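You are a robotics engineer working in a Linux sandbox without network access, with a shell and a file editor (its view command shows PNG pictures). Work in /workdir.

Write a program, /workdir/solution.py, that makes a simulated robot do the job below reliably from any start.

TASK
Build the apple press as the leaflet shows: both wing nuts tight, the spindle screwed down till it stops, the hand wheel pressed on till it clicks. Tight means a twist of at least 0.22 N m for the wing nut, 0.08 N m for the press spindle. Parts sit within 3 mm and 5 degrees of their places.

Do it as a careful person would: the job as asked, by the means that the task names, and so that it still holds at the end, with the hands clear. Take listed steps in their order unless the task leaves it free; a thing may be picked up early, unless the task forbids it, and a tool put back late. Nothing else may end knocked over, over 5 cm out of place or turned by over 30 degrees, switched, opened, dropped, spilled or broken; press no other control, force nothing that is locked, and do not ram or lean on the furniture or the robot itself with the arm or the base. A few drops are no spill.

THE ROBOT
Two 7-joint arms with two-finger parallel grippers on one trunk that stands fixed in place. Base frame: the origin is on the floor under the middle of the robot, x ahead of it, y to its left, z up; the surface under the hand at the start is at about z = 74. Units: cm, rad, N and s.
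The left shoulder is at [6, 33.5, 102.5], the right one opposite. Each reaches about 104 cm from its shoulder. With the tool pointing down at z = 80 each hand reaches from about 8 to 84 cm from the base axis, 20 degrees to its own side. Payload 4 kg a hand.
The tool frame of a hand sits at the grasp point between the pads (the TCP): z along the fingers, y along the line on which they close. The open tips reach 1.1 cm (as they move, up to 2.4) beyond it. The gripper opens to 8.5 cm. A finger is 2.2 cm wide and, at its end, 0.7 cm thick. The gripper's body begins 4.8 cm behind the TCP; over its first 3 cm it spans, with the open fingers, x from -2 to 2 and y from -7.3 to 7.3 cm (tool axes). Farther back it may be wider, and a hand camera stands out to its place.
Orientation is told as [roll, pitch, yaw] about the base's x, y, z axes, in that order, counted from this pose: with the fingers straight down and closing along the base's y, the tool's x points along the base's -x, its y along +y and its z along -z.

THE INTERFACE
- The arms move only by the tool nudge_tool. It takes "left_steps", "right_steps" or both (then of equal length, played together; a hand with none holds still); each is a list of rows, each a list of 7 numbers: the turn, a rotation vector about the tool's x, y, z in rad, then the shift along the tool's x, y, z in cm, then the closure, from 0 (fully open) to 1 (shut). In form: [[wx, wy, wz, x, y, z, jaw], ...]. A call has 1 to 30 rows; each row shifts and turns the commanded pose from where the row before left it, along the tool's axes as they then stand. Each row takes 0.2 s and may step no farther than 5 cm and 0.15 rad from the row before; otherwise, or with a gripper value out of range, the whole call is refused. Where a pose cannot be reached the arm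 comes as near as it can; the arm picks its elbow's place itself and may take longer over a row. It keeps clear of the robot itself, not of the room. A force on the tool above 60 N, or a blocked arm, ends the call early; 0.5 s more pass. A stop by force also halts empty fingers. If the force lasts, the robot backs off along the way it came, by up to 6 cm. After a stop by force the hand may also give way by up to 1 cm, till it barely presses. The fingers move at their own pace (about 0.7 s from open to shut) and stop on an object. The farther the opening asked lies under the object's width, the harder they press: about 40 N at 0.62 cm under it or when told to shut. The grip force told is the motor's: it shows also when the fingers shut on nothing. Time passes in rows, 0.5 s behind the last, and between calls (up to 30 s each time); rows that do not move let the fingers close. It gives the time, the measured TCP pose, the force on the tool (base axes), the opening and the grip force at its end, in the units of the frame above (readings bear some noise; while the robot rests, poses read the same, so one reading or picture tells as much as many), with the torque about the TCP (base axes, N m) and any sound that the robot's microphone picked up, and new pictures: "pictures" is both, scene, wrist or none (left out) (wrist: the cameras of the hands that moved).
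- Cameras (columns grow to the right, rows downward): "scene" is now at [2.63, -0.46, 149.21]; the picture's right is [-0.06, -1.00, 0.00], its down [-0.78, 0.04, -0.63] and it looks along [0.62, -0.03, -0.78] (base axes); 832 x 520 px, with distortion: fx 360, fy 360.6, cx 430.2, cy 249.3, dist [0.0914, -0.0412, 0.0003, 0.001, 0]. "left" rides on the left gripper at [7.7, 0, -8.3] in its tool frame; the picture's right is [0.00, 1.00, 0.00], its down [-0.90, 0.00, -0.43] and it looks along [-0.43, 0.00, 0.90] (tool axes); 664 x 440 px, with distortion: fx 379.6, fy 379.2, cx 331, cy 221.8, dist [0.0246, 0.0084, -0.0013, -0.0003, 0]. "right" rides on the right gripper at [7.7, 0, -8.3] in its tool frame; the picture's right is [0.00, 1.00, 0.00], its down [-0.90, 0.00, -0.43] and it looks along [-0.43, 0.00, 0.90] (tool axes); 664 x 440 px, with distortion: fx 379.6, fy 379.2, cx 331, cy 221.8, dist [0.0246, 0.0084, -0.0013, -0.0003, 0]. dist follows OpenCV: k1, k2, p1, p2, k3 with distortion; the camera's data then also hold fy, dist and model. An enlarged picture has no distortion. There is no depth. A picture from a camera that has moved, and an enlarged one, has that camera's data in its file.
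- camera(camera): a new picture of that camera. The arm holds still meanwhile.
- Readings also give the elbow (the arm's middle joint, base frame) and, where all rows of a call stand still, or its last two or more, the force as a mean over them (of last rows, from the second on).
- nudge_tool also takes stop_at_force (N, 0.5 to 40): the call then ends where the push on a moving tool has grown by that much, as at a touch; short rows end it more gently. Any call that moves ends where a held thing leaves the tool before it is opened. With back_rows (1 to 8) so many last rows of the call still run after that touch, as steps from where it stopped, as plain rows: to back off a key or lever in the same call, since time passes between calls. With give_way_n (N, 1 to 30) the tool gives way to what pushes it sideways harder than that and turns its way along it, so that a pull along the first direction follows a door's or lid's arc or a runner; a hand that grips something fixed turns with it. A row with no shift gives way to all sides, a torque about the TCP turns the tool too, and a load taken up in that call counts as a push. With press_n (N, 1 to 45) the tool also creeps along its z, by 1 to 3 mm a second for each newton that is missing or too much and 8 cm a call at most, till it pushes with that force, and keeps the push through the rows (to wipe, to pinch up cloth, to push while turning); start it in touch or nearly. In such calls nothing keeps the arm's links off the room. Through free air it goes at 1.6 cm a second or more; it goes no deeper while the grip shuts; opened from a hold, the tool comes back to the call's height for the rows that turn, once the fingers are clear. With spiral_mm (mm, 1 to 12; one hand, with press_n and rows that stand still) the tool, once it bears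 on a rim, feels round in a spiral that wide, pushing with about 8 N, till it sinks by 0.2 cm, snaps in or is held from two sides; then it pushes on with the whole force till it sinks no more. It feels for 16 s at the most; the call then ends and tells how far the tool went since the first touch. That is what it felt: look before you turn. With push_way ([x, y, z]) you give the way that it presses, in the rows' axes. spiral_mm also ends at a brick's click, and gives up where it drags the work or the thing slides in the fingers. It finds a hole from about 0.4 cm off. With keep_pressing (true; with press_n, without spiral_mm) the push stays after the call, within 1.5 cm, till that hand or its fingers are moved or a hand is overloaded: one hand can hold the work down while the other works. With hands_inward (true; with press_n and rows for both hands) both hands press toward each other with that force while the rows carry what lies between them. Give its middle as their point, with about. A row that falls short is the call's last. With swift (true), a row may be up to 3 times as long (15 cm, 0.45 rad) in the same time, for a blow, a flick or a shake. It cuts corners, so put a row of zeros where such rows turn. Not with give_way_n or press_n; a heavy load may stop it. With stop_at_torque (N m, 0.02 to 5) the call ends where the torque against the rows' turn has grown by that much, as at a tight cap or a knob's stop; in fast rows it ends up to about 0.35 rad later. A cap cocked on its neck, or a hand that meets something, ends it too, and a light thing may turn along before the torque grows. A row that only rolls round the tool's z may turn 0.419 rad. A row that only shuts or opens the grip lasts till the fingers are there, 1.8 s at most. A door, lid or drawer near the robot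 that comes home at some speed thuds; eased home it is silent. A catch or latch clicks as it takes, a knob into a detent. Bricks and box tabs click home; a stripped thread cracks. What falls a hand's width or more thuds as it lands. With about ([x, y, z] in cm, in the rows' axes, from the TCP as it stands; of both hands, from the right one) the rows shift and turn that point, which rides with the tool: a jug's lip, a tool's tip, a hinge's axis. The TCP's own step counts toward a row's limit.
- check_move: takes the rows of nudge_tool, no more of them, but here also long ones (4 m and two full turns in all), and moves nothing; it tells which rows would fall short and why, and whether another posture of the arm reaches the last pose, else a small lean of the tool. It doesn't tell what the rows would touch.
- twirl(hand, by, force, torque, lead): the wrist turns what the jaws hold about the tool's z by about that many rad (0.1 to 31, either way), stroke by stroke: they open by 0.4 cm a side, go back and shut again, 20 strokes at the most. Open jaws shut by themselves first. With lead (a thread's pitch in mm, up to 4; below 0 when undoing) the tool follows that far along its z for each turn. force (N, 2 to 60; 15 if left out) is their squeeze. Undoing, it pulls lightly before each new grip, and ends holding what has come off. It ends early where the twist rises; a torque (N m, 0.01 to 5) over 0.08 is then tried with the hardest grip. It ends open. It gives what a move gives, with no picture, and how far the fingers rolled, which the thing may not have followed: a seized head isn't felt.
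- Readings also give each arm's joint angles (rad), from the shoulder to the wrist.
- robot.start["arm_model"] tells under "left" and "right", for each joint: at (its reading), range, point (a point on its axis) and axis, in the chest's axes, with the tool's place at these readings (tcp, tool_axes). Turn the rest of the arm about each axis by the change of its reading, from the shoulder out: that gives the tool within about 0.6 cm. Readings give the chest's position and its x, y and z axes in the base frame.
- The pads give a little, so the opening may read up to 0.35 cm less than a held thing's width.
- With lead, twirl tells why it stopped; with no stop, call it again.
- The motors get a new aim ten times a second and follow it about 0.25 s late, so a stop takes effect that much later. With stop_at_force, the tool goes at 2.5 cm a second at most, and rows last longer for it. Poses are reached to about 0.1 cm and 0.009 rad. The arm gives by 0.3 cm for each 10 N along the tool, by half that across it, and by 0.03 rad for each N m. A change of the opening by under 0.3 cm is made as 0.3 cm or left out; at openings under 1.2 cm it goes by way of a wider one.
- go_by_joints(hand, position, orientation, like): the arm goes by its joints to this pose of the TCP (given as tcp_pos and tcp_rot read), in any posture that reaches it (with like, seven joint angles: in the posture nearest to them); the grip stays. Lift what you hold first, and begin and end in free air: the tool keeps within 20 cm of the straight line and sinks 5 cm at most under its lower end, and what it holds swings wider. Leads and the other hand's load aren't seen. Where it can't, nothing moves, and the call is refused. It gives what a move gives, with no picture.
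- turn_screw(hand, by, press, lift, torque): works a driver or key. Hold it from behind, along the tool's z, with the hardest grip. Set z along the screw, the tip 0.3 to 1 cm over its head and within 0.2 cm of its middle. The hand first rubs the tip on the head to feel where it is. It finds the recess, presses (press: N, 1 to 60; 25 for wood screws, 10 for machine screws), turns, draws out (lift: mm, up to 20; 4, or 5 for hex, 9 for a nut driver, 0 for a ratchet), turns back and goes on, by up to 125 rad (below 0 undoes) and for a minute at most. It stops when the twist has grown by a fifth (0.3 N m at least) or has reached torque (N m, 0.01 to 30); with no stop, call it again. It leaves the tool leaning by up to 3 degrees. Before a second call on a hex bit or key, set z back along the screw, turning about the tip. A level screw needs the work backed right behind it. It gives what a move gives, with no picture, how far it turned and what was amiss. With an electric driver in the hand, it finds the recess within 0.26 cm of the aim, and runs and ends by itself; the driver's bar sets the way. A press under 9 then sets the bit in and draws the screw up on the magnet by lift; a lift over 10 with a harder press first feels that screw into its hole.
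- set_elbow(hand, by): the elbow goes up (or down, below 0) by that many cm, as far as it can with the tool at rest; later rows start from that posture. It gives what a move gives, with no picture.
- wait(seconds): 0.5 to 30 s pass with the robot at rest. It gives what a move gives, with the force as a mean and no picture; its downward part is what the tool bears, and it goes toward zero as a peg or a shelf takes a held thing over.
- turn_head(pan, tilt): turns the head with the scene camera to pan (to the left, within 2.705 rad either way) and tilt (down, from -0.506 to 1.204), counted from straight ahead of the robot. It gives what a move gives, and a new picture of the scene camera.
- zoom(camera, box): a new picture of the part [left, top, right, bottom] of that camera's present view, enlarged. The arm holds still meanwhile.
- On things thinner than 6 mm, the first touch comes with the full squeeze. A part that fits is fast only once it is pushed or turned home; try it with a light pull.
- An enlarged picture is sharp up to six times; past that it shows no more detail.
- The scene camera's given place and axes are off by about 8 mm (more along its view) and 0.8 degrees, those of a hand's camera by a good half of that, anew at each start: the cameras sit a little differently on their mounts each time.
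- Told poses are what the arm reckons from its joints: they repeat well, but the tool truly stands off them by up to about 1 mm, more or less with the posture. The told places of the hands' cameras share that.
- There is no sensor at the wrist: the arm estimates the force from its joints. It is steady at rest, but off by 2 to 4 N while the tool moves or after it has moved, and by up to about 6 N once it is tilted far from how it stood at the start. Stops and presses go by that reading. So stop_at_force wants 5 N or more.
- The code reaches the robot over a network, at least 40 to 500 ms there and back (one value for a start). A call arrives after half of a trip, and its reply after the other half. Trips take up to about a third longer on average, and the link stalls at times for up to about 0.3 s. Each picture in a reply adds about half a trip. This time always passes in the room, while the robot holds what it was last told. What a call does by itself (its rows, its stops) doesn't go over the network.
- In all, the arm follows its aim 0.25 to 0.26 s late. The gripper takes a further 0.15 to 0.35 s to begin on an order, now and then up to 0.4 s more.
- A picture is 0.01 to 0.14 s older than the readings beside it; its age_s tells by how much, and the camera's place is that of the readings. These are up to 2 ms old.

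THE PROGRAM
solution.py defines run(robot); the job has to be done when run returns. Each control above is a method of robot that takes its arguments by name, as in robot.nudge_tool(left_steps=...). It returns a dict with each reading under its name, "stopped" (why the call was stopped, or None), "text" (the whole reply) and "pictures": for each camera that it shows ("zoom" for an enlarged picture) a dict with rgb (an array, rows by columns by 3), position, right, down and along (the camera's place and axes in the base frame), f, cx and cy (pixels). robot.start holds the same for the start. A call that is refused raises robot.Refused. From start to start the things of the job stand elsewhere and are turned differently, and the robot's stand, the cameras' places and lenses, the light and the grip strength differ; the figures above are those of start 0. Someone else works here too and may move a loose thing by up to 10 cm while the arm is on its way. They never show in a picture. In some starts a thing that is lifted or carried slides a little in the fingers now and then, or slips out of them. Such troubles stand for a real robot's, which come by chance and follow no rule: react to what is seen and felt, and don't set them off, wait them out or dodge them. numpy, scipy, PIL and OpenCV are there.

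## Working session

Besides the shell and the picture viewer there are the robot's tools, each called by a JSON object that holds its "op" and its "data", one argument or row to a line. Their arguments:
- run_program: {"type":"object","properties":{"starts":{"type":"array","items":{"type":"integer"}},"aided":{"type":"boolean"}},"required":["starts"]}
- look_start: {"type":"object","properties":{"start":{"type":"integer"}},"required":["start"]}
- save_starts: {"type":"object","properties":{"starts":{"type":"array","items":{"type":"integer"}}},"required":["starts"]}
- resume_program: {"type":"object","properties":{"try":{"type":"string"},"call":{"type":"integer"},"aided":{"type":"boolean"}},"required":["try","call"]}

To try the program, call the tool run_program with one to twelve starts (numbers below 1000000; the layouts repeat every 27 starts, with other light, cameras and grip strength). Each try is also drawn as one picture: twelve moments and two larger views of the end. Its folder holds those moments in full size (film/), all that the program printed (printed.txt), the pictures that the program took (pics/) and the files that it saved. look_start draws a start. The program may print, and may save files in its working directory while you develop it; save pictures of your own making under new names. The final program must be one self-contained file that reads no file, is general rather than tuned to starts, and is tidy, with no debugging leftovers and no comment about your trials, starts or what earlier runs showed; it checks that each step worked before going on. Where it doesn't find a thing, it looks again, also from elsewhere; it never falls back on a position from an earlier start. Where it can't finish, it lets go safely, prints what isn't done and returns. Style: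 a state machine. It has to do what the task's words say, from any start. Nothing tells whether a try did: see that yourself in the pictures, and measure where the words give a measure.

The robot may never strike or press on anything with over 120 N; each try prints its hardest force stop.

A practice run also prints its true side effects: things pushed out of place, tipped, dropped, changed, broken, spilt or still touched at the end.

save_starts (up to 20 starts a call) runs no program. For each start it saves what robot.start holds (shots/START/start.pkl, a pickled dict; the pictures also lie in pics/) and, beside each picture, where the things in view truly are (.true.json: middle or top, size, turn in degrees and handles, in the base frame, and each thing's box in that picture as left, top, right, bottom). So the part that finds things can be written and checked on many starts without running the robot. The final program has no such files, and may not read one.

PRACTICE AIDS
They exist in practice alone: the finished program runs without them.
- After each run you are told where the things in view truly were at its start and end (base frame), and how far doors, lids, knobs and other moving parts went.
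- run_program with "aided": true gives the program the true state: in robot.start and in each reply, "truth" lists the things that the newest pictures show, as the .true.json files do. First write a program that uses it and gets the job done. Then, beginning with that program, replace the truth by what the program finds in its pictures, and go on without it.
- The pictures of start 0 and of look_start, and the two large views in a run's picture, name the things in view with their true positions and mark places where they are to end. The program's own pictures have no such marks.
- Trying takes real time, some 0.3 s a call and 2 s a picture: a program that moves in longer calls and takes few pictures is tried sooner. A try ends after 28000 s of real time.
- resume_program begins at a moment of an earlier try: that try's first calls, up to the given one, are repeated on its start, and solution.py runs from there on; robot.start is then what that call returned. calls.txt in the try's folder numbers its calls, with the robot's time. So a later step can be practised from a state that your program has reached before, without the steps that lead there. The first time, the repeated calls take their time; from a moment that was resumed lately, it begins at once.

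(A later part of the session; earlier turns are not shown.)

```bash
cd /workdir && cat src/75_bench.py src/50_hand.py
```

```text
# ------------------------------------------------------------------------------ the bench

CRUISE = TABLE + 11.0
SURVEY_SPOTS = ((52, 48), (78, 48), (78, 13), (52, 13))
LEVELS = (0.0, 2.2, DECK, DECK + GRATE)
SPANS = (0.4, 0.25, 0.15, 0.1)
Berth = namedtuple('Berth', 'pose carrier rise', defaults=[None, LIFT])
TRACE = []


def spreads(shifts, turns, axes=np.eye(4)):
    """Freedoms along and about the given axes; those with no spread are left out."""
    directions = axes[:3, :3].T
    freedoms = np.r_[np.c_[directions, 0 * directions], np.c_[0 * directions, directions]] * np.c_[[*shifts, *turns]]
    return freedoms[np.r_[shifts, turns] > 0]


def pivoted(freedoms, pose, point):
    """The freedoms of a pose, with the turns made about a point in place of its origin."""
    return np.c_[freedoms[:, :3] + np.cross(freedoms[:, 3:], pose[:3, 3] - point), freedoms[:, 3:]]


class Bench:
    """What stands on the table, and the ways of the hands among it."""

    def __init__(self, robot):
        self.hands = [Hand(robot, side) for side in ('left', 'right')]
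        self.things, self.hull, self.pose = [], None, np.eye(4)

    def named(self, name):
        return [thing for thing in self.things if thing.name == name]

    def solids(self, but=None):
        return [solid for thing in self.things if not but or but not in (thing, thing.carrier)
                for solid in thing.solids()]

    def obstacles(self, but=None):
        return Obstacles(self.solids(but))

    # moving

    def clearance(self, hand, poses, ends, obstacles):
        """The least share that the poses have of the room they should have, which shrinks near the ends."""
        least, gap = 1.0, max(hand.gap, hand.opening)
        if hand.strain(poses).max() == np.inf:
            return -1.0
        for pose in poses:
            wanted = min(1.5, 0.1 + 0.2 * min(distance(pose, end) for end in ends))
            room = hand.room(pose, gap, obstacles, wanted)
            if hand.load:
                room = obstacles.room(apply(pose @ hand.in_hand, hand.load.shape.skin), 0.0, room)
            least = min(least, room / wanted)
            if least < 0:
                break
        return least

    def exits(self, hand, pose, sidesteps, ends, obstacles):
        """Ways from a pose up to where the hand can travel: their clearances, lengths and corners."""
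        found = []
        for first, extra in itertools.product([pose, backed(pose, 7), *[shift(step) @ pose for step in sidesteps]], (0, 5, 10, 16)):
            low = first[2, 3] - 3.0
            if hand.load:
                low = min(low, apply(first @ hand.in_hand, hand.load.shape.skin)[:, 2].min())
            rise = max(0.0, CRUISE - low) + extra
            corners = [pose] + [first] * (first is not pose) + [hand.raised(first, rise)] * bool(rise)
            poses = [step for a, b in zip(corners, corners[1:]) for step in line(a, b, 1.0)]
            clear = self.clearance(hand, poses, ends, obstacles) if poses else 1.0
            if clear > 0:
                found.append((clear, len(poses), corners))
        return found

    def route(self, hand, target):
        """Stretches of poses that lead clear of everything to the target, or None."""
        obstacles, ends = self.obstacles(hand.load), (hand.aim, target)
        if distance(*ends) < 12 and self.clearance(hand, line(*ends, 1.0), ends, obstacles) >= 0.7:
            return [line(*ends, 2.0)]
        best, stretches = 0.0, None
        for sidesteps in ([], [length * heading(angle) + 0.3 * Z for length in (2, 5) for angle in fan(8)]):
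            pairs = itertools.product(*[self.exits(hand, end, sidesteps, ends, obstacles) for end in ends])
            for (clear_up, _, up), (clear_down, _, down) in sorted(pairs, key=lambda pair: pair[0][1] + pair[1][1]):
                if min(clear_up, clear_down) <= best + 0.1 * bool(stretches):
                    continue
                across = hand.arc(up[-1], down[-1])
                halves = [blend(a, b, 0.5) for a, b in zip([up[-1], *across], across)]
                clear = min(clear_up, clear_down, self.clearance(hand, across + halves, ends, obstacles))
                if clear > best:
                    best, stretches = clear, [*[line(a, b, 2.0) for a, b in zip(up, up[1:])], across,
                                              *[line(a, b, 2.0) for a, b in zip(down[::-1], down[-2::-1])]]
            if best > 0.5:
                break
        return stretches

    def vantage(self, hand, tool):
        """A pose with room round it, from which the hand's camera sees what lies in the grasp at tool."""
        obstacles = self.obstacles()
        poses = [lifted(backed(tool, back), up) for back, up in ((STAND_OFF, 0), (6, 3), (3, 5), (14, 0), (6, 0), (3, 2), (3, 0))]
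        poses = [pose for pose in poses if hand.strain(pose)[0] < np.inf]
        return max(poses, key=lambda pose: hand.room(pose, hand.opening, obstacles, 0.8), default=backed(tool, BACK_OFF))

    def go(self, hand, target):
        stretches = self.route(hand, target)
        if stretches is None:
            raise Trouble(f'the {hand.side} hand has no free way')
        for poses in stretches:
            if not hand.follow(poses):
                raise Trouble(f'the {hand.side} hand was stopped on its way')

    def park(self, hand):
        """Takes a hand up and aside, where its arm can also get back into an easy posture."""
        try:
            if distance(hand.aim, hand.parking()) > 3:
                self.go(hand, hand.parking())
        except Trouble:
            hand.slide(hand.raised(hand.aim, max(TABLE + 38 - hand.aim[2, 3], 0)), 0.5, stop_at_force=15)
        if hand.pose[2, 3] < TABLE + 32:
            raise Trouble(f'the {hand.side} hand is stuck')
        if hand.drift() > 0.4 or distance(hand.aim, hand.parking()) > 3:
            hand.swing(hand.parking())

    def send(self, hand, target):
        """Moves one hand, once the other is out of its way."""
        self.park(self.hands[hand is self.hands[0]])
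        if hand.drift() > 1.0:
            self.park(hand)
        self.go(hand, target)

    # looking

    def overlook(self, hand, spots, target=None):
        """Pictures from as near above the spots as the hand can get, straight down or towards a target."""
        views = []
        hand.opening = FULL_GAP
        for spot in np.c_[spots, np.full(len(spots), TABLE)]:
            for back, up in itertools.product((0, 8, 16, 24), (42, 48)):
                eye = spot + up * Z - back * unit((spot - hand.shoulder) * (1, 1, 0))
                pose = hand.looking(eye, spot if target is None else target)
                if (hand.strain(pose)[0] < np.inf and hand.room(pose, FULL_GAP, self.obstacles()) >= 2
                        and self.route(hand, pose)):
                    self.send(hand, pose)
                    views.append(hand.view())
                    break
        return views

    def survey(self, stray):
        """Pictures of the whole table, from places that stray this far from the usual ones."""
        views = []
        for hand in self.hands:
            own = self.overlook(hand, [(x + stray, hand.sign * (y + stray)) for x, y in SURVEY_SPOTS])
            if own and hand.ground is None:
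                hand.ground = np.median([view.ground for view in own], 0)
            views += own
        return views

    def vacant(self, pose, kind, but):
        return all(kind.shape.apart(pose, other.pose) > 1.2 for other in self.named(kind.name) if other is not but)

    def find(self, chart, kind, but=None):
        """The pose at which the chart best shows a thing of a kind on the table, clear of the known things."""
        sightings, obstacles = [(view, kind.shape) for view in chart.views], Obstacles(self.solids(but), 0.0)

        def possible(pose, slack):
            return obstacles.room(apply(pose, kind.shape.skin), 0.0) > -slack and self.vacant(pose, kind, but)

        found = [(score, pose) for score, pose in chart.search(kind.shape, kind.rests[0], 5)
                 if score > kind.score and possible(pose, 0.8)]
        best, least = None, 1.0
        for score, pose in found[:4]:
            match = fit(sightings, pose, spreads((0.3, 0.3, 0), (0, 0, 0.1)), SPANS, self.near(pose, but))
            merit = match.support + 0.7 * score / kind.score
            if merit > least and possible(match.pose, 0.25):
                best, least = match.pose, merit
        return best

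    def hunt(self, chart, thing, seats):
        """The berth of a part that may have fallen: in one of the seats, lying flat, or leaning on something."""
        kind, shape, rest, obstacles = thing.kind, thing.shape, thing.kind.rests[0], self.obstacles(thing)
        known = [other for other in self.things if other is not thing and not other.lost]
        clues = Clues(chart, shape, known, np.r_[thing.skin().mean(0)[:2], TABLE + 4])
        askew = clues.search()
        lying = [pose for level in LEVELS for _, pose in chart.search(shape, rest._replace(pose=lifted(rest.pose, level)), 3)]
        guesses = ([(seat, 0.015, 0.5) for seat in seats] + [(Berth(pose), 0.08, 0.0) for pose in askew]
                   + [(Berth(pose), 0.015, 0.2) for pose in lying + [levelled(kind, pose) for pose in askew]])
        best, least, fields = None, 1.45, clues.fields(0.05)
        for berth, tilt, favour in guesses:
            freedoms = spreads((0.2, 0.2, 0.05 + 3 * tilt), (tilt, tilt, 0.03 if berth.carrier else 0.1))
            match = fit([(view, shape) for view in chart.views], berth.pose, freedoms, SPANS, self.near(berth.pose, thing))
            merit = (favour + match.support * min(1, match.count / 120) + clues.scores(match.pose[None], fields)[0]
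                     - 0.3 * sum(shape.apart(match.pose, decoy) < 1.2 for decoy in thing.decoys))
            if (merit > least and match.support > 0.42 and self.vacant(match.pose, kind, thing)
                    and obstacles.room(apply(match.pose, shape.skin), 0.0) < 0.6):
                best, least = berth if berth.carrier else Berth(match.pose), merit
            TRACE.append((merit, favour, match, best))
        return best

    def refind(self, chart, thing, seats):
        """Brings a lost thing up to date, if the chart shows it where it was or somewhere else."""
        turns = fan(4, pi) if thing.step and thing.name == 'nut' else (0.0,)
        match = self.best_match(chart.views, thing, spreads((0.3, 0.3, 0.05), (0, 0, 0.08)), turns)
        if match.support > 0.55 and match.count > 40 and (thing.step or not thing.kind.grips):
            pose = match.pose
        elif not thing.kind.grips:
            pose = self.find(chart, thing.kind, thing)
        else:
            berth = self.hunt(chart, thing, seats)
            pose = berth and berth.pose
            if thing.step and (thing.shape.apart(pose, thing.pose) < 1.5 if berth else match.support > 0.25):
                pose = thing.pose
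            elif berth:
                pose = thing.settle(*berth)
        if pose is not None:
            self.relocate(thing, pose @ inverse(thing.pose))
            thing.lost = False

    def near(self, pose, but):
        return [solid for other in self.things if other is not but and distance(other.pose, pose) < 30
                for solid in other.solids()]

    def match(self, views, thing, freedoms, pose=None):
        """How well, and where, the views show a thing near the pose that it is thought to have."""
        pose = thing.pose if pose is None else pose
        return locate([(view, thing.shape) for view in views], pose, freedoms, self.near(pose, thing))

    def best_match(self, views, thing, freedoms, turns):
        matches = [self.match(views, thing, freedoms, thing.pose @ turn(Z * by)) for by in turns]
        return max(matches, key=lambda match: match.support)

    def confirm(self, views, thing, freedoms, turns=(0.0,), margin=0.0):
        """The pose of a thing that the views have to show, turned by one of the turns."""
        match = self.best_match(views, thing, freedoms, turns)
        if match.support < thing.kind.support + margin:
            raise Trouble(f'the {thing.name} is not seen where it should be', thing)
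        thing.seen = True
        return match.pose

    def track(self, views, thing):
        """Shifts a thing, with what it stands in and with, to where the views show it. Tells whether they may."""
        for spread in (0.1, 0.25):
            match = self.match(views, thing, spreads((spread, spread, 0), (0, 0, 0)))
            if match.support > 0.5 and match.count > 200 * spread:
                self.relocate(thing.carrier or thing, match.pose @ inverse(thing.pose))
                return True
        return match.support > 0.25 or match.count < 60

    def relocate(self, carrier, change):
        """Notes that a thing has moved, with all that stands in it."""
        for thing in self.things:
            if carrier in (thing, thing.carrier):
                thing.pose = change @ thing.pose

    def free_places(self, thing, rest):
        """Poses within the known part of the table where a part would lie well clear of the others."""
        obstacles, places = Obstacles(self.solids(thing), floor=0.0), []
        spots = [(x, y) for x in np.arange(44.0, 93, 4) for y in np.arange(-52.0, 53, 4)
                 if cv2.pointPolygonTest(self.hull, (x, y), True) > 3]
        for spot in sorted(spots, key=lambda spot: hypot(spot[0] - 52, (abs(spot[1]) - 15) / 2)):
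            poses = [flat(*spot, 0, yaw) @ rest.pose for yaw in fan(12)]
            places += [pose for pose in poses if obstacles.room(apply(pose, thing.shape.skin), 0.0) >= 1.8]
            if len(places) > 240:
                break
        return np.reshape(places, (-1, 4, 4))


class Hand(Limb):
    """One arm of the robot: its readings, its moves and its camera."""

    def __init__(self, robot, side):
        super().__init__(side, robot.start)
        self.robot, self.side = robot, side
        self.correction, self.mount, self.ground = np.eye(4), CAMERA, None
        self.opening, self.clicked = FULL_GAP, False
        self.load, self.in_hand, self.held_gap = None, np.eye(4), 0.0
        self.read(robot.start)
        self.aim, self.settled = self.pose, 1

    def read(self, reply):
        def value(name):
            return np.array(reply[f'{self.side}_{name}'], float)

        self.pose = frame(Rotation.from_euler('xyz', value('tcp_rot')).as_matrix(), value('tcp_pos')) @ DOWN
        self.gap, self.squeeze = float(value('finger_gap')), float(value('grip_force'))
        self.force, self.torque, self.joints = value('contact_force'), value('torque'), value('joint angles')
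        self.clicked = self.clicked or any(sound in reply['text'] for sound in ('snap', 'click'))
        if self.load:
            self.load.pose = self.pose @ self.in_hand

    def rows(self, poses):
        """The steps through the poses. The robot rounds them, so each makes up for the one before."""
        rows, reached = [], self.aim
        for pose in poses:
            step = inverse(reached) @ pose
            turned, shifted = turn_between(np.eye(4), step).round(4), step[:3, 3].round(2)
            rows.append([*turned.tolist(), *shifted.tolist(), 1 - self.opening / FULL_GAP])
            reached = reached @ shift(shifted) @ turn(turned)
        return rows

    def follow(self, poses, **options):
        """Moves through the poses, one to a row. Tells whether it got to the end."""
        for end in range((len(poses) - 1) % 30 + 1, len(poses) + 1, 30):
            part = poses[max(end - 30, 0):end]
            reply = self.robot.nudge_tool(**{f'{self.side}_steps': self.rows(part)}, **options)
            self.read(reply)
            lost = bool(reply['stopped']) or distance(self.pose, part[-1]) > 1.2 or angle(self.pose, part[-1]) > 0.08
            self.settled = 1 if lost or 'press_n' in options else min(self.settled + 1, 4)
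            self.aim = blend(part[-1], self.pose, 0 if options and self.settled > 1 else 1 / self.settled)
            if lost:
                return False
        return True

    def slide(self, pose, step=2.0, **options):
        return self.follow(line(self.aim, pose, step, min(0.12, step / 10)), **options)

    def roll(self, by, step, **options):
        """Turns about the tool's z; forward is the way that tightens."""
        count = max(1, ceil(abs(by) / step))
        return self.follow([self.aim @ turn(Z * by * k / count) for k in range(1, count + 1)], **options)

    def wound(self):
        """How far the last joint is turned forward from its middle."""
        return self.sign * self.joints[6]

    def twist(self):
        """The torque against tightening, read at rest."""
        self.follow([self.aim] * 2)
        return self.torque[2]

    def drift(self):
        """How far the joints have strayed from the easiest posture for the hand's pose."""
        return np.abs(self.joints - self.postures(self.pose)[0][0]).max()

    def swing(self, pose):
        """Goes by the joints, to end in an easy posture."""
        joints = self.postures(pose)[0][0]
        orientation = Rotation.from_matrix((pose @ DOWN)[:3, :3]).as_euler('xyz')
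        try:
            self.read(self.robot.go_by_joints(hand=self.side, position=pose[:3, 3].tolist(),
                                              orientation=orientation.tolist(), like=joints.tolist()))
        except self.robot.Refused:
            return False
        self.aim, self.settled = self.pose, 1
        return distance(self.pose, pose) < 1.0

    def open_to(self, gap):
        self.opening = float(np.clip(gap, 0, FULL_GAP))
        self.follow([self.aim] * 2)

    def holds(self):
        """Tells whether the load is still between the fingers."""
        return bool(self.load) and self.gap > self.held_gap - 0.2

    def solids(self):
        fingers, links = hand_solids(round(min(max(self.gap - 0.3, 0), FULL_GAP), 1))
        return [solid.moved(self.pose) for solid in fingers + links]

    def photograph(self, points=None):
        """A picture of the hand's camera, enlarged so that it just holds the points, if there are any."""
        if points is not None:
            local = apply(inverse(self.pose @ self.mount), points)
            pixels = np.clip(PICTURE / 2 + 380 * local[:, :2] / np.maximum(local[:, 2:], 1), 0, PICTURE)
            half = PICTURE / 2 * max(1 / 6, ((np.ptp(pixels, axis=0) + 8) / PICTURE).max())
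            if half[0] < 0.42 * PICTURE[0]:
                middle = np.clip((pixels.min(0) + pixels.max(0)) / 2, half, PICTURE - half)
                window = np.rint([*(middle - half), *(middle + half)]).astype(int).tolist()
                return self.robot.zoom(camera=self.side, box=window)['pictures']['zoom']
        return self.robot.camera(camera=self.side)['pictures'][self.side]

    def view(self, points=None):
        return View(self.photograph(points), self.correction, self.solids(), self.ground)

    def calibrate(self):
        """Finds how the camera really sits on the hand, from the fingers at three openings."""
        self.mount, sightings = CAMERA, []
        for gap, strips in reversed(STRIPS.items()):
            self.open_to(gap)
            corners = list(itertools.product((-0.4, 2.8), (-gap / 2 - 2, gap / 2 + 2), (tip(gap) - 4, tip(gap) + 1)))
            sightings.append((View(self.photograph(apply(self.pose, corners)), np.eye(4)), strips))
        self.correction, support = calibrate_camera(sightings, self.pose)
        self.mount = inverse(self.pose) @ sightings[0][0].pose @ self.correction
        return support > 0.45

    def looking(self, eye, target, roll=0.0):
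        """The pose that puts the camera at eye, looking at target, on the hand's far side but for roll."""
        along = unit(np.subtract(target, eye))
        right = unit(np.cross(along, heading(roll) + Z * 0.01))
        return frame(np.c_[right, np.cross(along, right), along], eye) @ inverse(self.mount)

    def parking(self, ahead=62.0):
        spot = np.array([ahead, self.sign * 52, TABLE])
        return self.looking(spot + 48 * Z, spot, self.sign * 0.3)
```

```bash
cd /workdir && cat tmp/t28.py; cat dev/inj.py; cat dev/hook.py; cat build.py; cat tmp/sub.py
```

```text
"""a part in a random rest at a random free place, when its turn has come"""
import sys; sys.path.insert(0,'/workdir/dev')
from offline import *
rng=np.random.default_rng(int(sys.argv[1]))
for a in sys.argv[2:]:
  name,ri,n=a.split(':'); kind=KINDS[name]
  for it in range(int(n)):
    s=rng.choice(STARTS); j=setup(s); b=j.bench; base=b.named('base')[0]; t=time.time()
    k=[i for i,q in enumerate(STEPS) if q.part==name][-1]
    for q in STEPS[:k]:
        th=j.loose(q.part)[0]; th.pose=base.pose@q.offset; th.step=q; th.done=True; th.carrier=base
        if q.part=='nut': th.pose=lifted(th.pose,-0.8)
    for th in b.things: th.reachable=True
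    th=j.loose(name)[0]; O=Obstacles(b.solids(th),0); near=rng.random()<0.6
    while True:
        P=flat(*(base.pose[:2,3]+(rng.uniform(-22,15),rng.uniform(-35,35))),0,rng.uniform(0,7))@kind.rests[int(ri)].pose; r=O.room(apply(P,kind.shape.skin),0.0)
        if r>0 and (r<0.6 or not near): break
    th.settle(P,None,LIFT); out=[]; play(j,out,lambda j:th.done)
    print(name,ri,(P[:2,3]-base.pose[:2,3]).round().astype(int),'r%.1f'%r,' '.join(o[2:] if o[:2]==name[:2] else o for o in out),'%.0fs'%(time.time()-t),flush=True)
# dev: drops parts on purpose, skips the screwing
import random as _rnd
_RATE={'stave':0.1,'cup':0.0,'pan':0.0,'hoop':0.7,'plate':0.7,'beam':0.7,'nut':0.8,'spindle':1.0,'wheel':1.0}
PATIENCE=4
_carry=Job.carry
def carry(s):
    if not hasattr(_rnd,'_dropped'): _rnd._dropped=set(); _rnd.seed(str(s.robot.start['left_tcp_pos'])+str(s.bench.things[0].pose[:3,3].round(2)))
    h=s.hand
    if s.number not in _rnd._dropped and s.plan.goal is not s.way_back:
        _rnd._dropped.add(s.number)
        st=s.bench.route(h,lifted(s.seat(),s.plan.goal.rise))
        if st and _rnd.random()<_RATE[s.thing.name]:
            P=[p for q in st for p in q]; z0=h.aim[2,3]-s.way_back.rise
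            lo=next((i for i,p in enumerate(P) if p[2,3]>z0+6),0); k=lo if _rnd.random()<0.4 else _rnd.randint(lo,max(lo,len(P)-4))
            if k>0: h.follow(P[:k])
            o=h.opening; h.opening=min(8.5,h.gap+1.2); h.follow(P[k:k+2]+[P[k:k+2][-1]]*2); h.open_to(o)
            note('## DROP',s.thing.name,s.thing.skin().mean(0),'gap',h.gap)
            if not h.holds(): raise Trouble('dropped')
    return _carry(s)
Job.carry=carry
def reach_nut(s): return s.advance
def reach_spindle(s): return s.advance
Job.reach_nut=reach_nut; Job.reach_spindle=reach_spindle
_finish=Job.finish
def finish(s):
    if s.number<len(STEPS)-1 and STEPS[s.number].part not in('pan','beam'):
        note('## SKIP',STEPS[s.number].part)
        for t in s.bench.things[:]:
            if t.lost and t.kind.grips: s.bench.things.remove(t)
        if STEPS[s.number].part=='spindle': s.bench.things=[t for t in s.bench.things if t.name!='spindle']
        return s.advance
    return _finish(s)
Job.finish=finish
_STOP=lambda s,name: name=='insert' and s.thing.name=='wheel' and s.plan.goal.final
_MOST=1100
# ---- dev hook (not part of the final program)
import pickle as _pk, traceback as _tb, time as _tm, os as _os, base64 as _b64, zlib as _zl, types as _ty
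_LOG=open('log.txt','w'); _REC=[]; _STATE={'clock':0,'n':0,'truth':None,'stop':None}; _os.makedirs('dbg',exist_ok=True)
_G=globals()
def note(*a):
    with np.printoptions(precision=3,suppress=True,linewidth=200):
        print('[%d %.0f]'%(_STATE['n'],_STATE['clock']),*[('%.3f'%x if isinstance(x,float) else x) for x in a],file=_LOG,flush=True)
class _Proxy:
    def __init__(s,r): s._r=r; s.start=r.start; s.Refused=r.Refused
    def __getattr__(s,name):
        f=getattr(s._r,name)
        def call(**k):
            _STATE['n']+=1
            if len(_REC)>_G.get('_MOST',1500): raise RuntimeError('too many calls')
            try: r=f(**k)
            except s.Refused as e:
                _REC.append((name,k,('refused',str(e)))); note('REFUSED',name,e); raise
            _STATE['clock']=r.get('clock',_STATE['clock']); _STATE['truth']=r.get('truth',_STATE['truth'])
            q=dict(r); q['pictures']={c:{**p,'rgb':None} for c,p in r.get('pictures',{}).items()}
            _REC.append((name,k,q))
            extra=[l for l in r['text'].split('\n') if l and not l.startswith(('clock','left_','right_','chest','head pan','every row','truth','picture','hardest press','stops so far')) and 'joints allow' not in l]
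            if r['stopped'] or (extra and name not in('zoom','camera')):
                h='left' if 'left_steps' in k or k.get('hand')=='left' else 'right'
                note('  <%s>'%name,'|'.join(extra).replace('the force on the tool changed by as much as was asked','FORCE').replace("; the commanded pose now lies on the row's line, as far along as the tool got",'')[:300],'F',np.array(r.get(h+'_contact_force',0)),'T',np.array(r.get(h+'_torque',0)))
            return r
        return call
def _named():
    d={}
    for k,kind in KINDS.items():
        d[id(kind)]=('kind',k); d[id(kind.shape)]=('shape',k)
        for i,r in enumerate(kind.rests): d[id(r)]=('rest',k,i)
    for i,s in enumerate(STEPS): d[id(s)]=('step',i)
    return d
def _freeze(o,memo,named):
    if id(o) in named: return ('@named',named[id(o)])
    if isinstance(o,_Proxy): return ('@robot',)
    if isinstance(o,_ty.MethodType): return ('@method',_freeze(o.__self__,memo,named),o.__name__)
    if isinstance(o,tuple) and hasattr(o,'_fields'): return ('@nt',type(o).__name__,{k:_freeze(v,memo,named) for k,v in o._asdict().items()})
    if type(o) in (list,tuple,set): return ('@'+type(o).__name__,[_freeze(v,memo,named) for v in o])
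    if isinstance(o,dict): return ('@dict',type(o).__name__,[(_freeze(k,memo,named),_freeze(v,memo,named)) for k,v in o.items()])
    if isinstance(o,Exception): return ('@trouble',str(o),_freeze(getattr(o,'doubt',None),memo,named))
    if _G.get(type(o).__name__) is type(o) and hasattr(o,'__dict__'):
        if type(o).__name__ in('View','Chart'): return None
        if id(o) not in memo: memo[id(o)]=None; memo[id(o)]=(type(o).__name__,{k:_freeze(v,memo,named) for k,v in o.__dict__.items()})
        return ('@obj',id(o))
    return o
def _thaw(f,memo,live,robot):
    if not isinstance(f,tuple): return f
    t=lambda x:_thaw(x,memo,live,robot); k=f[0]
    if k=='@named':
        n=f[1]; return STEPS[n[1]] if n[0]=='step' else KINDS[n[1]] if n[0]=='kind' else KINDS[n[1]].shape if n[0]=='shape' else KINDS[n[1]].rests[n[2]]
    if k=='@robot': return robot
    if k=='@trouble': return Trouble(f[1],t(f[2]))
    if k=='@method': return getattr(t(f[1]),f[2])
    if k=='@nt':
        c=_G[f[1]]; return c(**{**dict.fromkeys(c._fields),**{a:t(b) for a,b in f[2].items() if a in c._fields}})
    if k in('@list','@tuple','@set'): return {'@list':list,'@tuple':tuple,'@set':set}[k](t(v) for v in f[1])
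    if k=='@dict': return (dict if f[1]=='dict' else _G[f[1]])({t(a):t(b) for a,b in f[2]})
    if f[1] not in live:
        c,d=memo[f[1]]; live[f[1]]=o=object.__new__(_G[c]); o.__dict__.update({a:t(b) for a,b in d.items()})
        if c=='Job' and 'number' in d: _upgrade(o)
    return live[f[1]]
def _upgrade(j):
    j.step=STEPS[min(j.number,len(STEPS)-1)]; j.setbacks=Counter(); j.reviews=0; j.aside={}; base=j.bench.named('base')
    for t in j.bench.things:
        t.step=min((q for q in STEPS[:j.number+1] if q.part==t.name),key=lambda q:t.shape.apart(t.pose,base[0].pose@q.offset),default=None) if t.__dict__.pop('built') else None
        t.done=bool(t.step) and t is not j.__dict__.get('seated')
    del j.number
_vinit=View.__init__
def _view_init(s,picture,*a,**k): _vinit(s,picture,*a,**k); s.rgb=picture['rgb']; s.n=_STATE['n']
View.__init__=_view_init
def _delta(a,b): return 'd',(b[:3,3]-a[:3,3]),'deg',np.degrees(turn_between(a,b)).round(1)
_match=Bench.match
def _dev_match(s,views,thing,freedoms,pose=None):
    m=_match(s,views,thing,freedoms,pose); note('   match',thing.name,'sup %.2f n %d'%(m.support,m.count),*_delta(thing.pose if pose is None else pose,m.pose))
    for v in views:
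        if not hasattr(v,'dbg'): v.dbg=v.rgb.copy(); v.best={}
        if v.best.get(id(thing),-1)>m.support: continue
        if id(thing) in v.best: v.dbg=v.rgb.copy()
        v.best[id(thing)]=m.support
        for u in v.project(v.outline(thing.shape,m.pose,s.solids(thing))[0]): cv2.circle(v.dbg,(int(u[0]*16),int(u[1]*16)),12,(0,255,255) if not thing.step and thing.name!='base' else (0,255,0),-1,cv2.LINE_AA,4)
        cv2.imwrite('dbg/%04d.jpg'%v.n,v.dbg[...,::-1])
    return m
Bench.match=_dev_match
_find=Bench.find
def _dev_find(s,chart,kind,*a,**k):
    t=_find(s,chart,kind,*a,**k); note('   find',kind.name,None if t is None else (t[:3,3],round(np.degrees(yaw_of(t))),t[2,:3])); return t
Bench.find=_dev_find
_hunt=Bench.hunt
def _dev_hunt(s,chart,thing,seats):
    b=_hunt(s,chart,thing,seats); t=b and b.pose
    if t is None: note('   hunt',thing.name,None); return t
    c=apply(t,(thing.shape.skin.min(0)+thing.shape.skin.max(0))/2); q=_STATE['truth'] and min(_STATE['truth'],key=lambda q:np.linalg.norm(q['centre']-c))
    note('   hunt',thing.name,c,'tilt %.0f'%np.degrees(acos(min(1,t[2,2]))),*(('truth',q['name'],q['centre']-c,'tilt',q['tilt']) if q else ()),"SEAT" if b.carrier else ""); return b
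Bench.hunt=_dev_hunt
_swing=Hand.swing
def _dev_swing(s,pose): d=s.drift(); r=_swing(s,pose); note('   swing',s.side,'drift %.2f -> %.2f'%(d,s.drift()),r); return r
Hand.swing=_dev_swing
def _lean(T): return round(np.degrees(acos(min(1,-T[2,2]))))
_twist=Hand.twist
def _dev_twist(s): t=_twist(s); note('     twist',float(t),'F',s.force,'sq',s.squeeze,'q6 %.2f q7 %.2f'%(s.joints[5],s.wound())); return t
Hand.twist=_dev_twist
def _wrap_state(name):
    f=getattr(Job,name)
    def g(s):
        memo={}; top=_freeze(s,memo,_named()); _pk.dump((top,memo,_STATE['n'],name),open('dbg/%04d_%s.snap'%(_STATE['n'],name),'wb'))
        p=getattr(s,'plan',None); t=_tm.process_time()
        if name=='approach': note('== PLAN',STEPS.index(s.step),p.thing.name,p.thing.pose[:3,3],p.hand.side,'w %.1f cost %.1f'%(p.grip.width,p.cost),'lean',_lean(p.thing.pose@p.grip.tool),_lean(p.goal.anchor.pose@p.offset@p.grip.tool),'' if p.goal.final else 'STAGE')
        if name in('search','survey','recover','review','centre','drag','finish'): note('>>',name)
        if _STATE['stop'] and _STATE['stop'](s,name): note('dev stop'); return None
        nominal=p and p.thing.pose
        try: r=f(s)
        except Trouble as e: note('!! TROUBLE in',name,':',e); raise
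        extra=()
        if p and name=='grasp': extra=('gap',p.hand.gap,'sq',p.hand.squeeze,'F',p.hand.force)
        if p and name=='insert': extra=_delta(p.goal.anchor.pose@p.offset,p.thing.pose)
        if name.startswith('reach') and s.hand: extra=(s.hand.side,'lean',_lean(s.hand.aim))
        if name.startswith(('turn','press')): extra=(s.strokes,'at',apply(inverse(s.bench.named('base')[0].pose),s.thing.pose[:3,3]))
        if p and name=='inspect' and _STATE['truth']:
            c=apply(p.thing.pose,(p.thing.shape.skin.min(0)+p.thing.shape.skin.max(0))/2); q=min(_STATE['truth'],key=lambda q:np.linalg.norm(q['centre']-c)); note('   truth',q['name'],q['centre']-c,q['yaw'],'tilt',q['tilt'],q['foot_top_z'])
        if extra or _tm.process_time()-t>8: note('  ',name,*extra,'cpu %.0f'%(_tm.process_time()-t))
        return r
    g.__name__=name; setattr(Job,name,g)
for _n in ('prepare','survey','choose','approach','grasp','carry','align','insert','reach_nut','turn_nut','reach_spindle','turn_spindle','press_wheel','advance','release','inspect','search','recover','review','centre','drag','finish'):
    if hasattr(Job,_n): _wrap_state(_n)
if '_STOP' in _G: _STATE['stop']=_STOP
_run=run
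def run(robot):
    try:
        P=_Proxy(robot)
        if '_SNAP' in _G:
            cands=[]
            for z in _SNAP:
                top,memo,n,name=_pk.loads(_zl.decompress(_b64.b64decode(z))); job=_thaw(top,memo,{},P); job.state=getattr(job,name)
                cands.append((sum(np.linalg.norm(h.pose[:3,3]-robot.start[h.side+'_tcp_pos']) for h in job.bench.hands if h.side+'_tcp_pos' in robot.start),n,job))
            e,_STATE['n'],job=min(cands,key=lambda c:c[0]); note('resume, off',e)
            _G.get('_resume',lambda j:j.run())(job)
        else: _run(P)
    except Exception as e: note(_tb.format_exc() if not isinstance(e,Trouble) else 'END'); print('DEV CRASH',repr(e)[:200])
    finally:
        note('cpu',_tm.process_time()); st=dict(robot.start); st['pictures']={}
        _pk.dump((st,_REC),open('rec.pkl','wb'))
"""python3 build.py [dev files...] [X.snap] [--lib|--final] -> solution.py (dev hook unless --final); tmp/sol.py for import"""
import sys,glob,base64,zlib
args=[a for a in sys.argv[1:] if not a.startswith('--')]
src=''.join(open(f).read() for f in sorted(glob.glob('/workdir/src/*.py')))
open('/workdir/tmp/sol.py','w').write(src)
def piece(f): return '_SNAP=globals().get("_SNAP",[])+[%r]\n'%base64.b64encode(zlib.compress(open(f,'rb').read())) if f.endswith('.snap') else open(f).read()
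if '--lib' not in sys.argv:
    out=src if '--final' in sys.argv else src+''.join('\n\n'+piece(f) for f in args)+'\n\n'+open('/workdir/dev/hook.py').read()
    open('/workdir/solution.py','w').write(out)
def _p(p): return '/workdir/'+(p if '/' in p else 'src/'+p+('' if p.endswith('.py') else '.py'))
def sub(p,a,b):
    p=_p(p); s=open(p).read(); assert s.count(a)==1,(p,s.count(a),a); open(p,'w').write(s.replace(a,b))
def cut(p,start,end,new):
    """replace from start (inclusive) up to end (exclusive; None = EOF)"""
    p=_p(p); s=open(p).read(); a=s.index(start); b=s.index(end,a+1) if end else len(s)
    open(p,'w').write(s[:a]+new+s[b:])
```

```bash
cd /workdir && cat dev/offline.py; cat src/40_arm.py
```

```text
"""plans the whole job on the stored layouts, with routes; python3 dev/offline.py [starts]"""
import sys; sys.path.insert(0,'/workdir/dev')
from sv import *
F=pickle.load(open('/workdir/tmp/found.pkl','rb'))
class Rb: start=pickle.load(open('/workdir/shots/0/start.pkl','rb'))
def lean(T): return round(np.degrees(acos(min(1,-T[2,2]))))
def setup(s):
    j=Job(Rb); b=j.bench
    for k,L in F[s].items():
        for T in L: b.things.append(Thing(KINDS[k],T))
    b.hull=cv2.convexHull(np.float32(np.vstack([t.skin()[:,:2] for t in b.things]))); r=b.named('rack')[0]
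    b.things+=[Thing(KINDS['stave'],r.pose@p,r) for p in POCKETS]
    for h in b.hands: h.aim=h.pose=h.parking()
    return j
def play(j,out,until=None):
    b=j.bench; base=b.named('base')[0]
    for _ in range(45):
        if not j.todo() or until and until(j): break
        st=j.todo()[0]; j.reviews=1
        try:
            if j.choose().__name__=='drag':
                g,V,w=plan_drag(b.hands,j.thing,b.obstacles(j.thing)); g.gap=g.opening=0; out.append('drag:%s%d%s'%(g.side[0].upper(),lean(V),'' if b.route(g,lifted(V,LIFT)) else '!')); j.thing.pose=shift(w)@j.thing.pose
                if len(out)>4 and all('drag' in o for o in out[-4:]): raise Trouble('')
                continue
        except Trouble as e:
            out.append('%s:---'%st.part); th=j.loose(st.part)[0]; th.pose=base.pose@st.offset; th.step=st; th.done=True; continue
        p=j.plan; th=p.thing; h=p.hand; T=p.goal.anchor.pose@p.offset; flag=''
        for o in b.hands:
            if o is not h: o.aim=o.parking()
        h.opening=p.grip.width+p.grip.spare; V=b.vantage(h,th.pose@p.grip.tool)
        if b.route(h,V) is None: flag+='!A'
        h.aim=V; h.gap=h.opening
        if b.route(h,backed(th.pose@p.grip.tool,3)) is None: flag+='!G'
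        h.aim=lifted(th.pose@p.grip.tool,th.rise); h.load,h.in_hand=th,inverse(p.grip.tool); h.gap=h.opening=p.grip.width
        if b.route(h,lifted(T@p.grip.tool,p.goal.rise)) is None: flag+='!C'
        out.append('%s%s:%s%d/%d%s=%.1f%s'%(th.name[:2],'' if p.goal.final else '*',h.side[0].upper(),lean(th.pose@p.grip.tool),lean(T@p.grip.tool),'d' if p.grip.drop else 'e' if p.grip.width==2.6 else 'r' if p.grip.rough else '',p.cost,flag))
        h.load=None; th.pose=T; h.gap=h.opening=p.grip.width+p.grip.spare; h.aim=backed(lifted(T@p.grip.tool,p.grip.drop),3); V=b.vantage(h,backed(h.aim,-3))
        if b.route(h,V) is None: out[-1]+='!I'
        h.aim=V; th.carrier=None if p.goal.anchor is b else p.goal.anchor; th.rise=max(LIFT,p.goal.rise)
        th.fallen=False
        if th.name=='beam' and 0.6<abs(T[2,2])<0.8: th.pose=levelled(th.kind,T@turn(Y*0.6)); th.settle(th.pose,None,LIFT)
        if p.goal.final:
            th.step=st; th.done=True
            try:
                if th.name=='nut':
                    g,V=plan_pointing(b.hands,apply(T,Z*FORK_HEIGHT),FORK_GAP,HOVER); g.gap=g.opening=FORK_GAP; th.pose=lifted(T,-0.8)
                if th.name=='spindle':
                    g,V=plan_strokes(b.hands,th,b.obstacles(th)); V=backed(V,3); g.gap=g.opening=3.9; th.pose=lifted(T,-1.08)
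                if th.name=='wheel':
                    g,V=plan_pointing(b.hands,apply(T,Z*HUB),0,HOVER); g.gap=g.opening=0; V=V@turn(Z*pi/2)
                if st.fasten:
                    for o in b.hands:
                        if o is not g: o.aim=o.parking()
                    out[-1]+='[%s%d%s]'%(g.side[0].upper(),lean(V),'' if b.route(g,V) else '!'); g.aim=V
            except Trouble as e: out[-1]+='[!%s]'%e
if __name__=='__main__':
  for s in [int(a) for a in sys.argv[1:]] or STARTS:
    t=time.time(); j=setup(s); out=[]; play(j,out)
    print(s,j.bench.named('base')[0].pose[:2,3].round(),' '.join(out),'%.0fs'%(time.time()-t),flush=True)


# ------------------------------------------------------------------------- hands and arms

FULL_GAP = 8.5
PAD = 1.1
CAMERA = frame(np.array([[0, 1, 0], [-0.9027, 0, -0.4302], [-0.4302, 0, 0.9027]]).T, (7.7, 0, -8.3))
PICTURE = np.array([664, 440])


def tip(gap):
    """How far the finger tips reach beyond the TCP at an opening."""
    return sqrt(5.75 ** 2 - (3.7 - (FULL_GAP - gap) / 2) ** 2) - 3.3


@lru_cache(maxsize=None)
def hand_solids(gap):
    """The fingers, their links and the body of a gripper, in the tool's frame."""
    side, end = gap / 2, tip(gap)
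    inner, outer = (side + 0.75, end - 4.55), (side + 2.6, end - 5.2)
    elbow = (5.6 + 0.085 * gap, -6.8 - 0.26 * gap)
    fingers = [box((-PAD, PAD), (side, side + 0.74), (end - 3.75, end)),
               box((-0.75, 0.75), (side + 0.7, side + 1.44), (end - 4.3, end - 0.7))]
    links = [bar((1.27, -8.2), inner, 3.9, 1.2), bar(inner, outer, 2.0, 1.2), bar(outer, elbow, 2.7, 1.3)]
    body = [box((-1.9, 1.9), (-2.4, 2.4), (-7.0, -5.0)), box((-1.9, 1.9), (-4.3, 4.3), (-10.2, -7.0)),
            box((-5.4, -3.0), (-1.5, 1.5), (-12.5, -8.4))]
    return both_sides(fingers), both_sides(links) + body


@lru_cache(maxsize=None)
def hand_balls(gap):
    """Balls that cover a hand and its wrist, each grown by the room it should be given."""
    fingers, links = hand_solids(gap)
    wrist = np.array([*[(0, 0, -z, 4.5) for z in (12.5, 14.0)], *[(0, 0, -z, 5.2) for z in (16.5, 19, 22, 25, 28)],
                      (0, 0, -31, 7.5), (8.2, 0, -10, 2.7), (5.5, 0, -11, 2.7), *[(6, y, -17, 3.2) for y in (-3, 0, 3)]])
    return [(np.vstack([solid.surface(0.56) for solid in fingers]), 0.0),
            (np.vstack([solid.surface(1.0) for solid in links]), 0.2), (wrist[:, :3], wrist[:, 3])]


def finger_strips(inner, outer, root, end):
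    """The pale strips on the sides of the fingers, which the hand's own camera sees."""
    edges, pale, dark, x = [], [], [], 1.0
    for side in (-1, 1):
        def lengthwise(y):
            return stroke((x, side * y, root + 0.1), (x, side * y, end - 0.6), 0.1)

        edges += [lengthwise(inner), lengthwise(outer)]
        edges += [stroke((x, side * (inner + 0.08), z), (x, side * (outer - 0.08), z), 0.04) for z in (root, end)]
        pale += [lengthwise(inner + 0.1), lengthwise(outer - 0.1)]
        dark += [lengthwise(inner - 0.08)]
    return Shape([], edges, marks=[('light', 3.0, np.vstack(pale)), ('light', -3.0, np.vstack(dark))])


STRIPS = {FULL_GAP: finger_strips(4.47, 4.99, -2.52, 0.93),
          FULL_GAP / 2: finger_strips(2.335, 2.855, -1.38, 2.07),
          0.0: finger_strips(0.06, 0.575, -1.20, 2.25)}


def calibrate_camera(sightings, tool):
    """The correction of a hand camera's pose that puts the fingers where its pictures show them."""
    camera = sightings[0][0].pose
    in_camera = inverse(camera) @ tool
    sightings = [(view, Shape([], [moved(shape.edges, in_camera)],
                              marks=[(tint, weight, apply(in_camera, points)) for tint, weight, points in shape.marks]))
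                 for view, shape in sightings]
    axes = camera[:3, :3].T
    shifts, turns = np.c_[axes, 0 * axes], np.c_[0 * axes, axes]
    pose = camera
    for freedoms, counts, blur in ((shifts * [[1.5], [1.5], [2.4]], (15, 10, 10), 0.06),
                                   (np.r_[shifts * [[0.12], [0.24], [0.3]], turns[2:] * 0.03], (4, 4, 4, 4), 0.02)):
        pose = displace(pose, next(scan(sightings, pose, freedoms, counts, blur, tinted=True)) @ freedoms)
    match = fit(sightings, pose, np.r_[shifts * 0.4, turns * 0.01], (0.1, 0.07, 0.05, 0.04, 0.03, 0.03))
    return inverse(match.pose) @ camera, match.support


def zyz(matrices, flip):
    """Angles about z, y and z that make up rotations; flip picks the other of the two answers."""
    first = np.arctan2(flip * matrices[:, 1, 2], flip * matrices[:, 0, 2])
    last = np.arctan2(flip * matrices[:, 2, 1], -flip * matrices[:, 2, 0])
    return first, flip * np.arccos(np.clip(matrices[:, 2, 2], -1, 1)), last


class Limb:
    """The geometry of an arm: a ball joint at the shoulder, an elbow and a ball joint at the wrist."""
    UPPER, FORE, HAND = 42.08, 31.43, 30.95
    LONGEST = 72.4
    SWIVELS = np.array([0.0, -0.4, 0.4, 0.8])

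    def __init__(self, side, start):
        joints = np.array(start['arm_model'][side]['point'])
        self.sign = 1 if side == 'left' else -1
        self.shoulder = apply(frame(np.array(start['chest axes']).T, start['chest position']),
                              (*joints[0, :2], joints[1, 2]))

    def wrist(self, pose):
        return pose[..., :3, 3] - self.HAND * pose[..., :3, 2]

    def postures(self, poses):
        """The easiest joint angles for each pose, and their strain, which is endless out of reach."""
        count = len(self.SWIVELS)
        poses = np.repeat(np.reshape(poses, (-1, 4, 4)), count, 0)
        swivel = np.tile(self.SWIVELS, len(poses) // count)[:, None]
        wrist = self.wrist(poses)
        length = np.linalg.norm(wrist - self.shoulder, axis=1)
        span, out = np.clip(length, 15, 73.4)[:, None], unit(wrist - self.shoulder)
        up = unit(Z - out * out[:, 2:])
        bulge = up * np.cos(swivel) - self.sign * np.cross(out, up) * np.sin(swivel)
        near = (self.UPPER ** 2 + span ** 2 - self.FORE ** 2) / (2 * span)
        upper = unit(out * near + bulge * np.sqrt(self.UPPER ** 2 - near ** 2))
        fore, hinge = unit(out * span - upper * self.UPPER), np.cross(bulge, out)
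        shoulder, elbow = (np.stack([np.cross(hinge, bone), hinge, bone], -1) for bone in (upper, fore))
        q1, q2, q3 = zyz(shoulder, np.where(shoulder[:, 2, 0] < 0, 1, -1))
        q4 = np.arccos(np.clip((upper * fore).sum(1), -1, 1))
        hand = elbow.transpose(0, 2, 1) @ poses[:, :3, :3] * [-1, -1, 1]
        q5, q6, q7 = zyz(hand, np.where(hand[:, 0, 2] > -0.25, 1, -1))
        joints = np.c_[-q1 * self.sign, q2, q3 * self.sign, q4, q5 * self.sign, q6, q7 * self.sign]

        def over(value, easy, hard):
            return np.where(value > hard, np.inf, (np.maximum(value - easy, 0) / (hard - easy)) ** 2)

        strain = (1.5 * over(length, 66, self.LONGEST) + over(-length, -40, -28) + over(-wrist[:, 0], -32, -24)
                  + over(np.abs(q5), 1.3, 2.4) + over(np.abs(q6), 1.7, 1.97) + 2 * over(np.abs(q7), 1.6, 2.8)
                  + over(-np.abs(q6), -0.6, -0.2) + 0.3 * (swivel[:, 0] - 0.1) ** 2).reshape(-1, count)
        best = np.arange(len(strain)), strain.argmin(1)
        return joints.reshape(-1, count, 7)[best], strain[best]

    def strain(self, poses):
        return self.postures(poses)[1]

    def room(self, pose, gap, obstacles, enough=2.0):
        """The room round the hand and round the forearm, wherever the elbow is likely to be."""
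        for points, radii in hand_balls(round(min(max(gap, 0), FULL_GAP), 1)):
            enough = obstacles.room(apply(pose, points), radii, enough)
        wrist = self.wrist(pose)
        return obstacles.room(wrist + np.outer((6, 12, 18), unit(self.shoulder + 15 * Z - wrist)), (7, 8, 9), enough)

    def polar(self, pose):
        """A pose as the wrist's bearing, range and height, and the hand's lean and roll from there."""
        offset = self.wrist(pose) - self.shoulder
        bearing = atan2(offset[1], offset[0])
        hand = turn(-Z * bearing) @ pose
        lean = unit(np.cross(-Z, hand[:3, 2])) * acos(np.clip(-hand[2, 2], -1, 1))
        return np.array([bearing, hypot(*offset[:2]), offset[2], *lean[:2], yaw_of(turn(-lean) @ hand)])

    def from_polar(self, values):
        bearing, extent, height, *lean, roll = values
        hand = turn(Z * bearing) @ turn((*lean, 0)) @ turn(Z * (roll + pi)) @ DOWN
        return shift(self.shoulder + extent * heading(bearing) + height * Z + self.HAND * hand[:3, 2]) @ hand

    def raised(self, pose, height):
        """The pose lifted, and drawn in as far as the arm's length asks."""
        values = self.polar(pose)
        values[2] += height
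        values[1] = min(values[1], sqrt(max((self.LONGEST - 1) ** 2 - values[2] ** 2, 900)))
        return self.from_polar(values)

    def arc(self, a, b):
        """Poses after a, up to b, on a way that keeps the joints within their ranges."""
        start, end = self.polar(a), self.polar(b)
        poses = [self.from_polar(values) for values in np.linspace(start, end, 9)]
        count = ceil(8 * max(max(distance(*pair) / 4.0, angle(*pair) / 0.13) for pair in zip(poses, poses[1:])))
        return [self.from_polar(values) for values in np.linspace(start, end, max(count, 1) + 1)[1:]]
```

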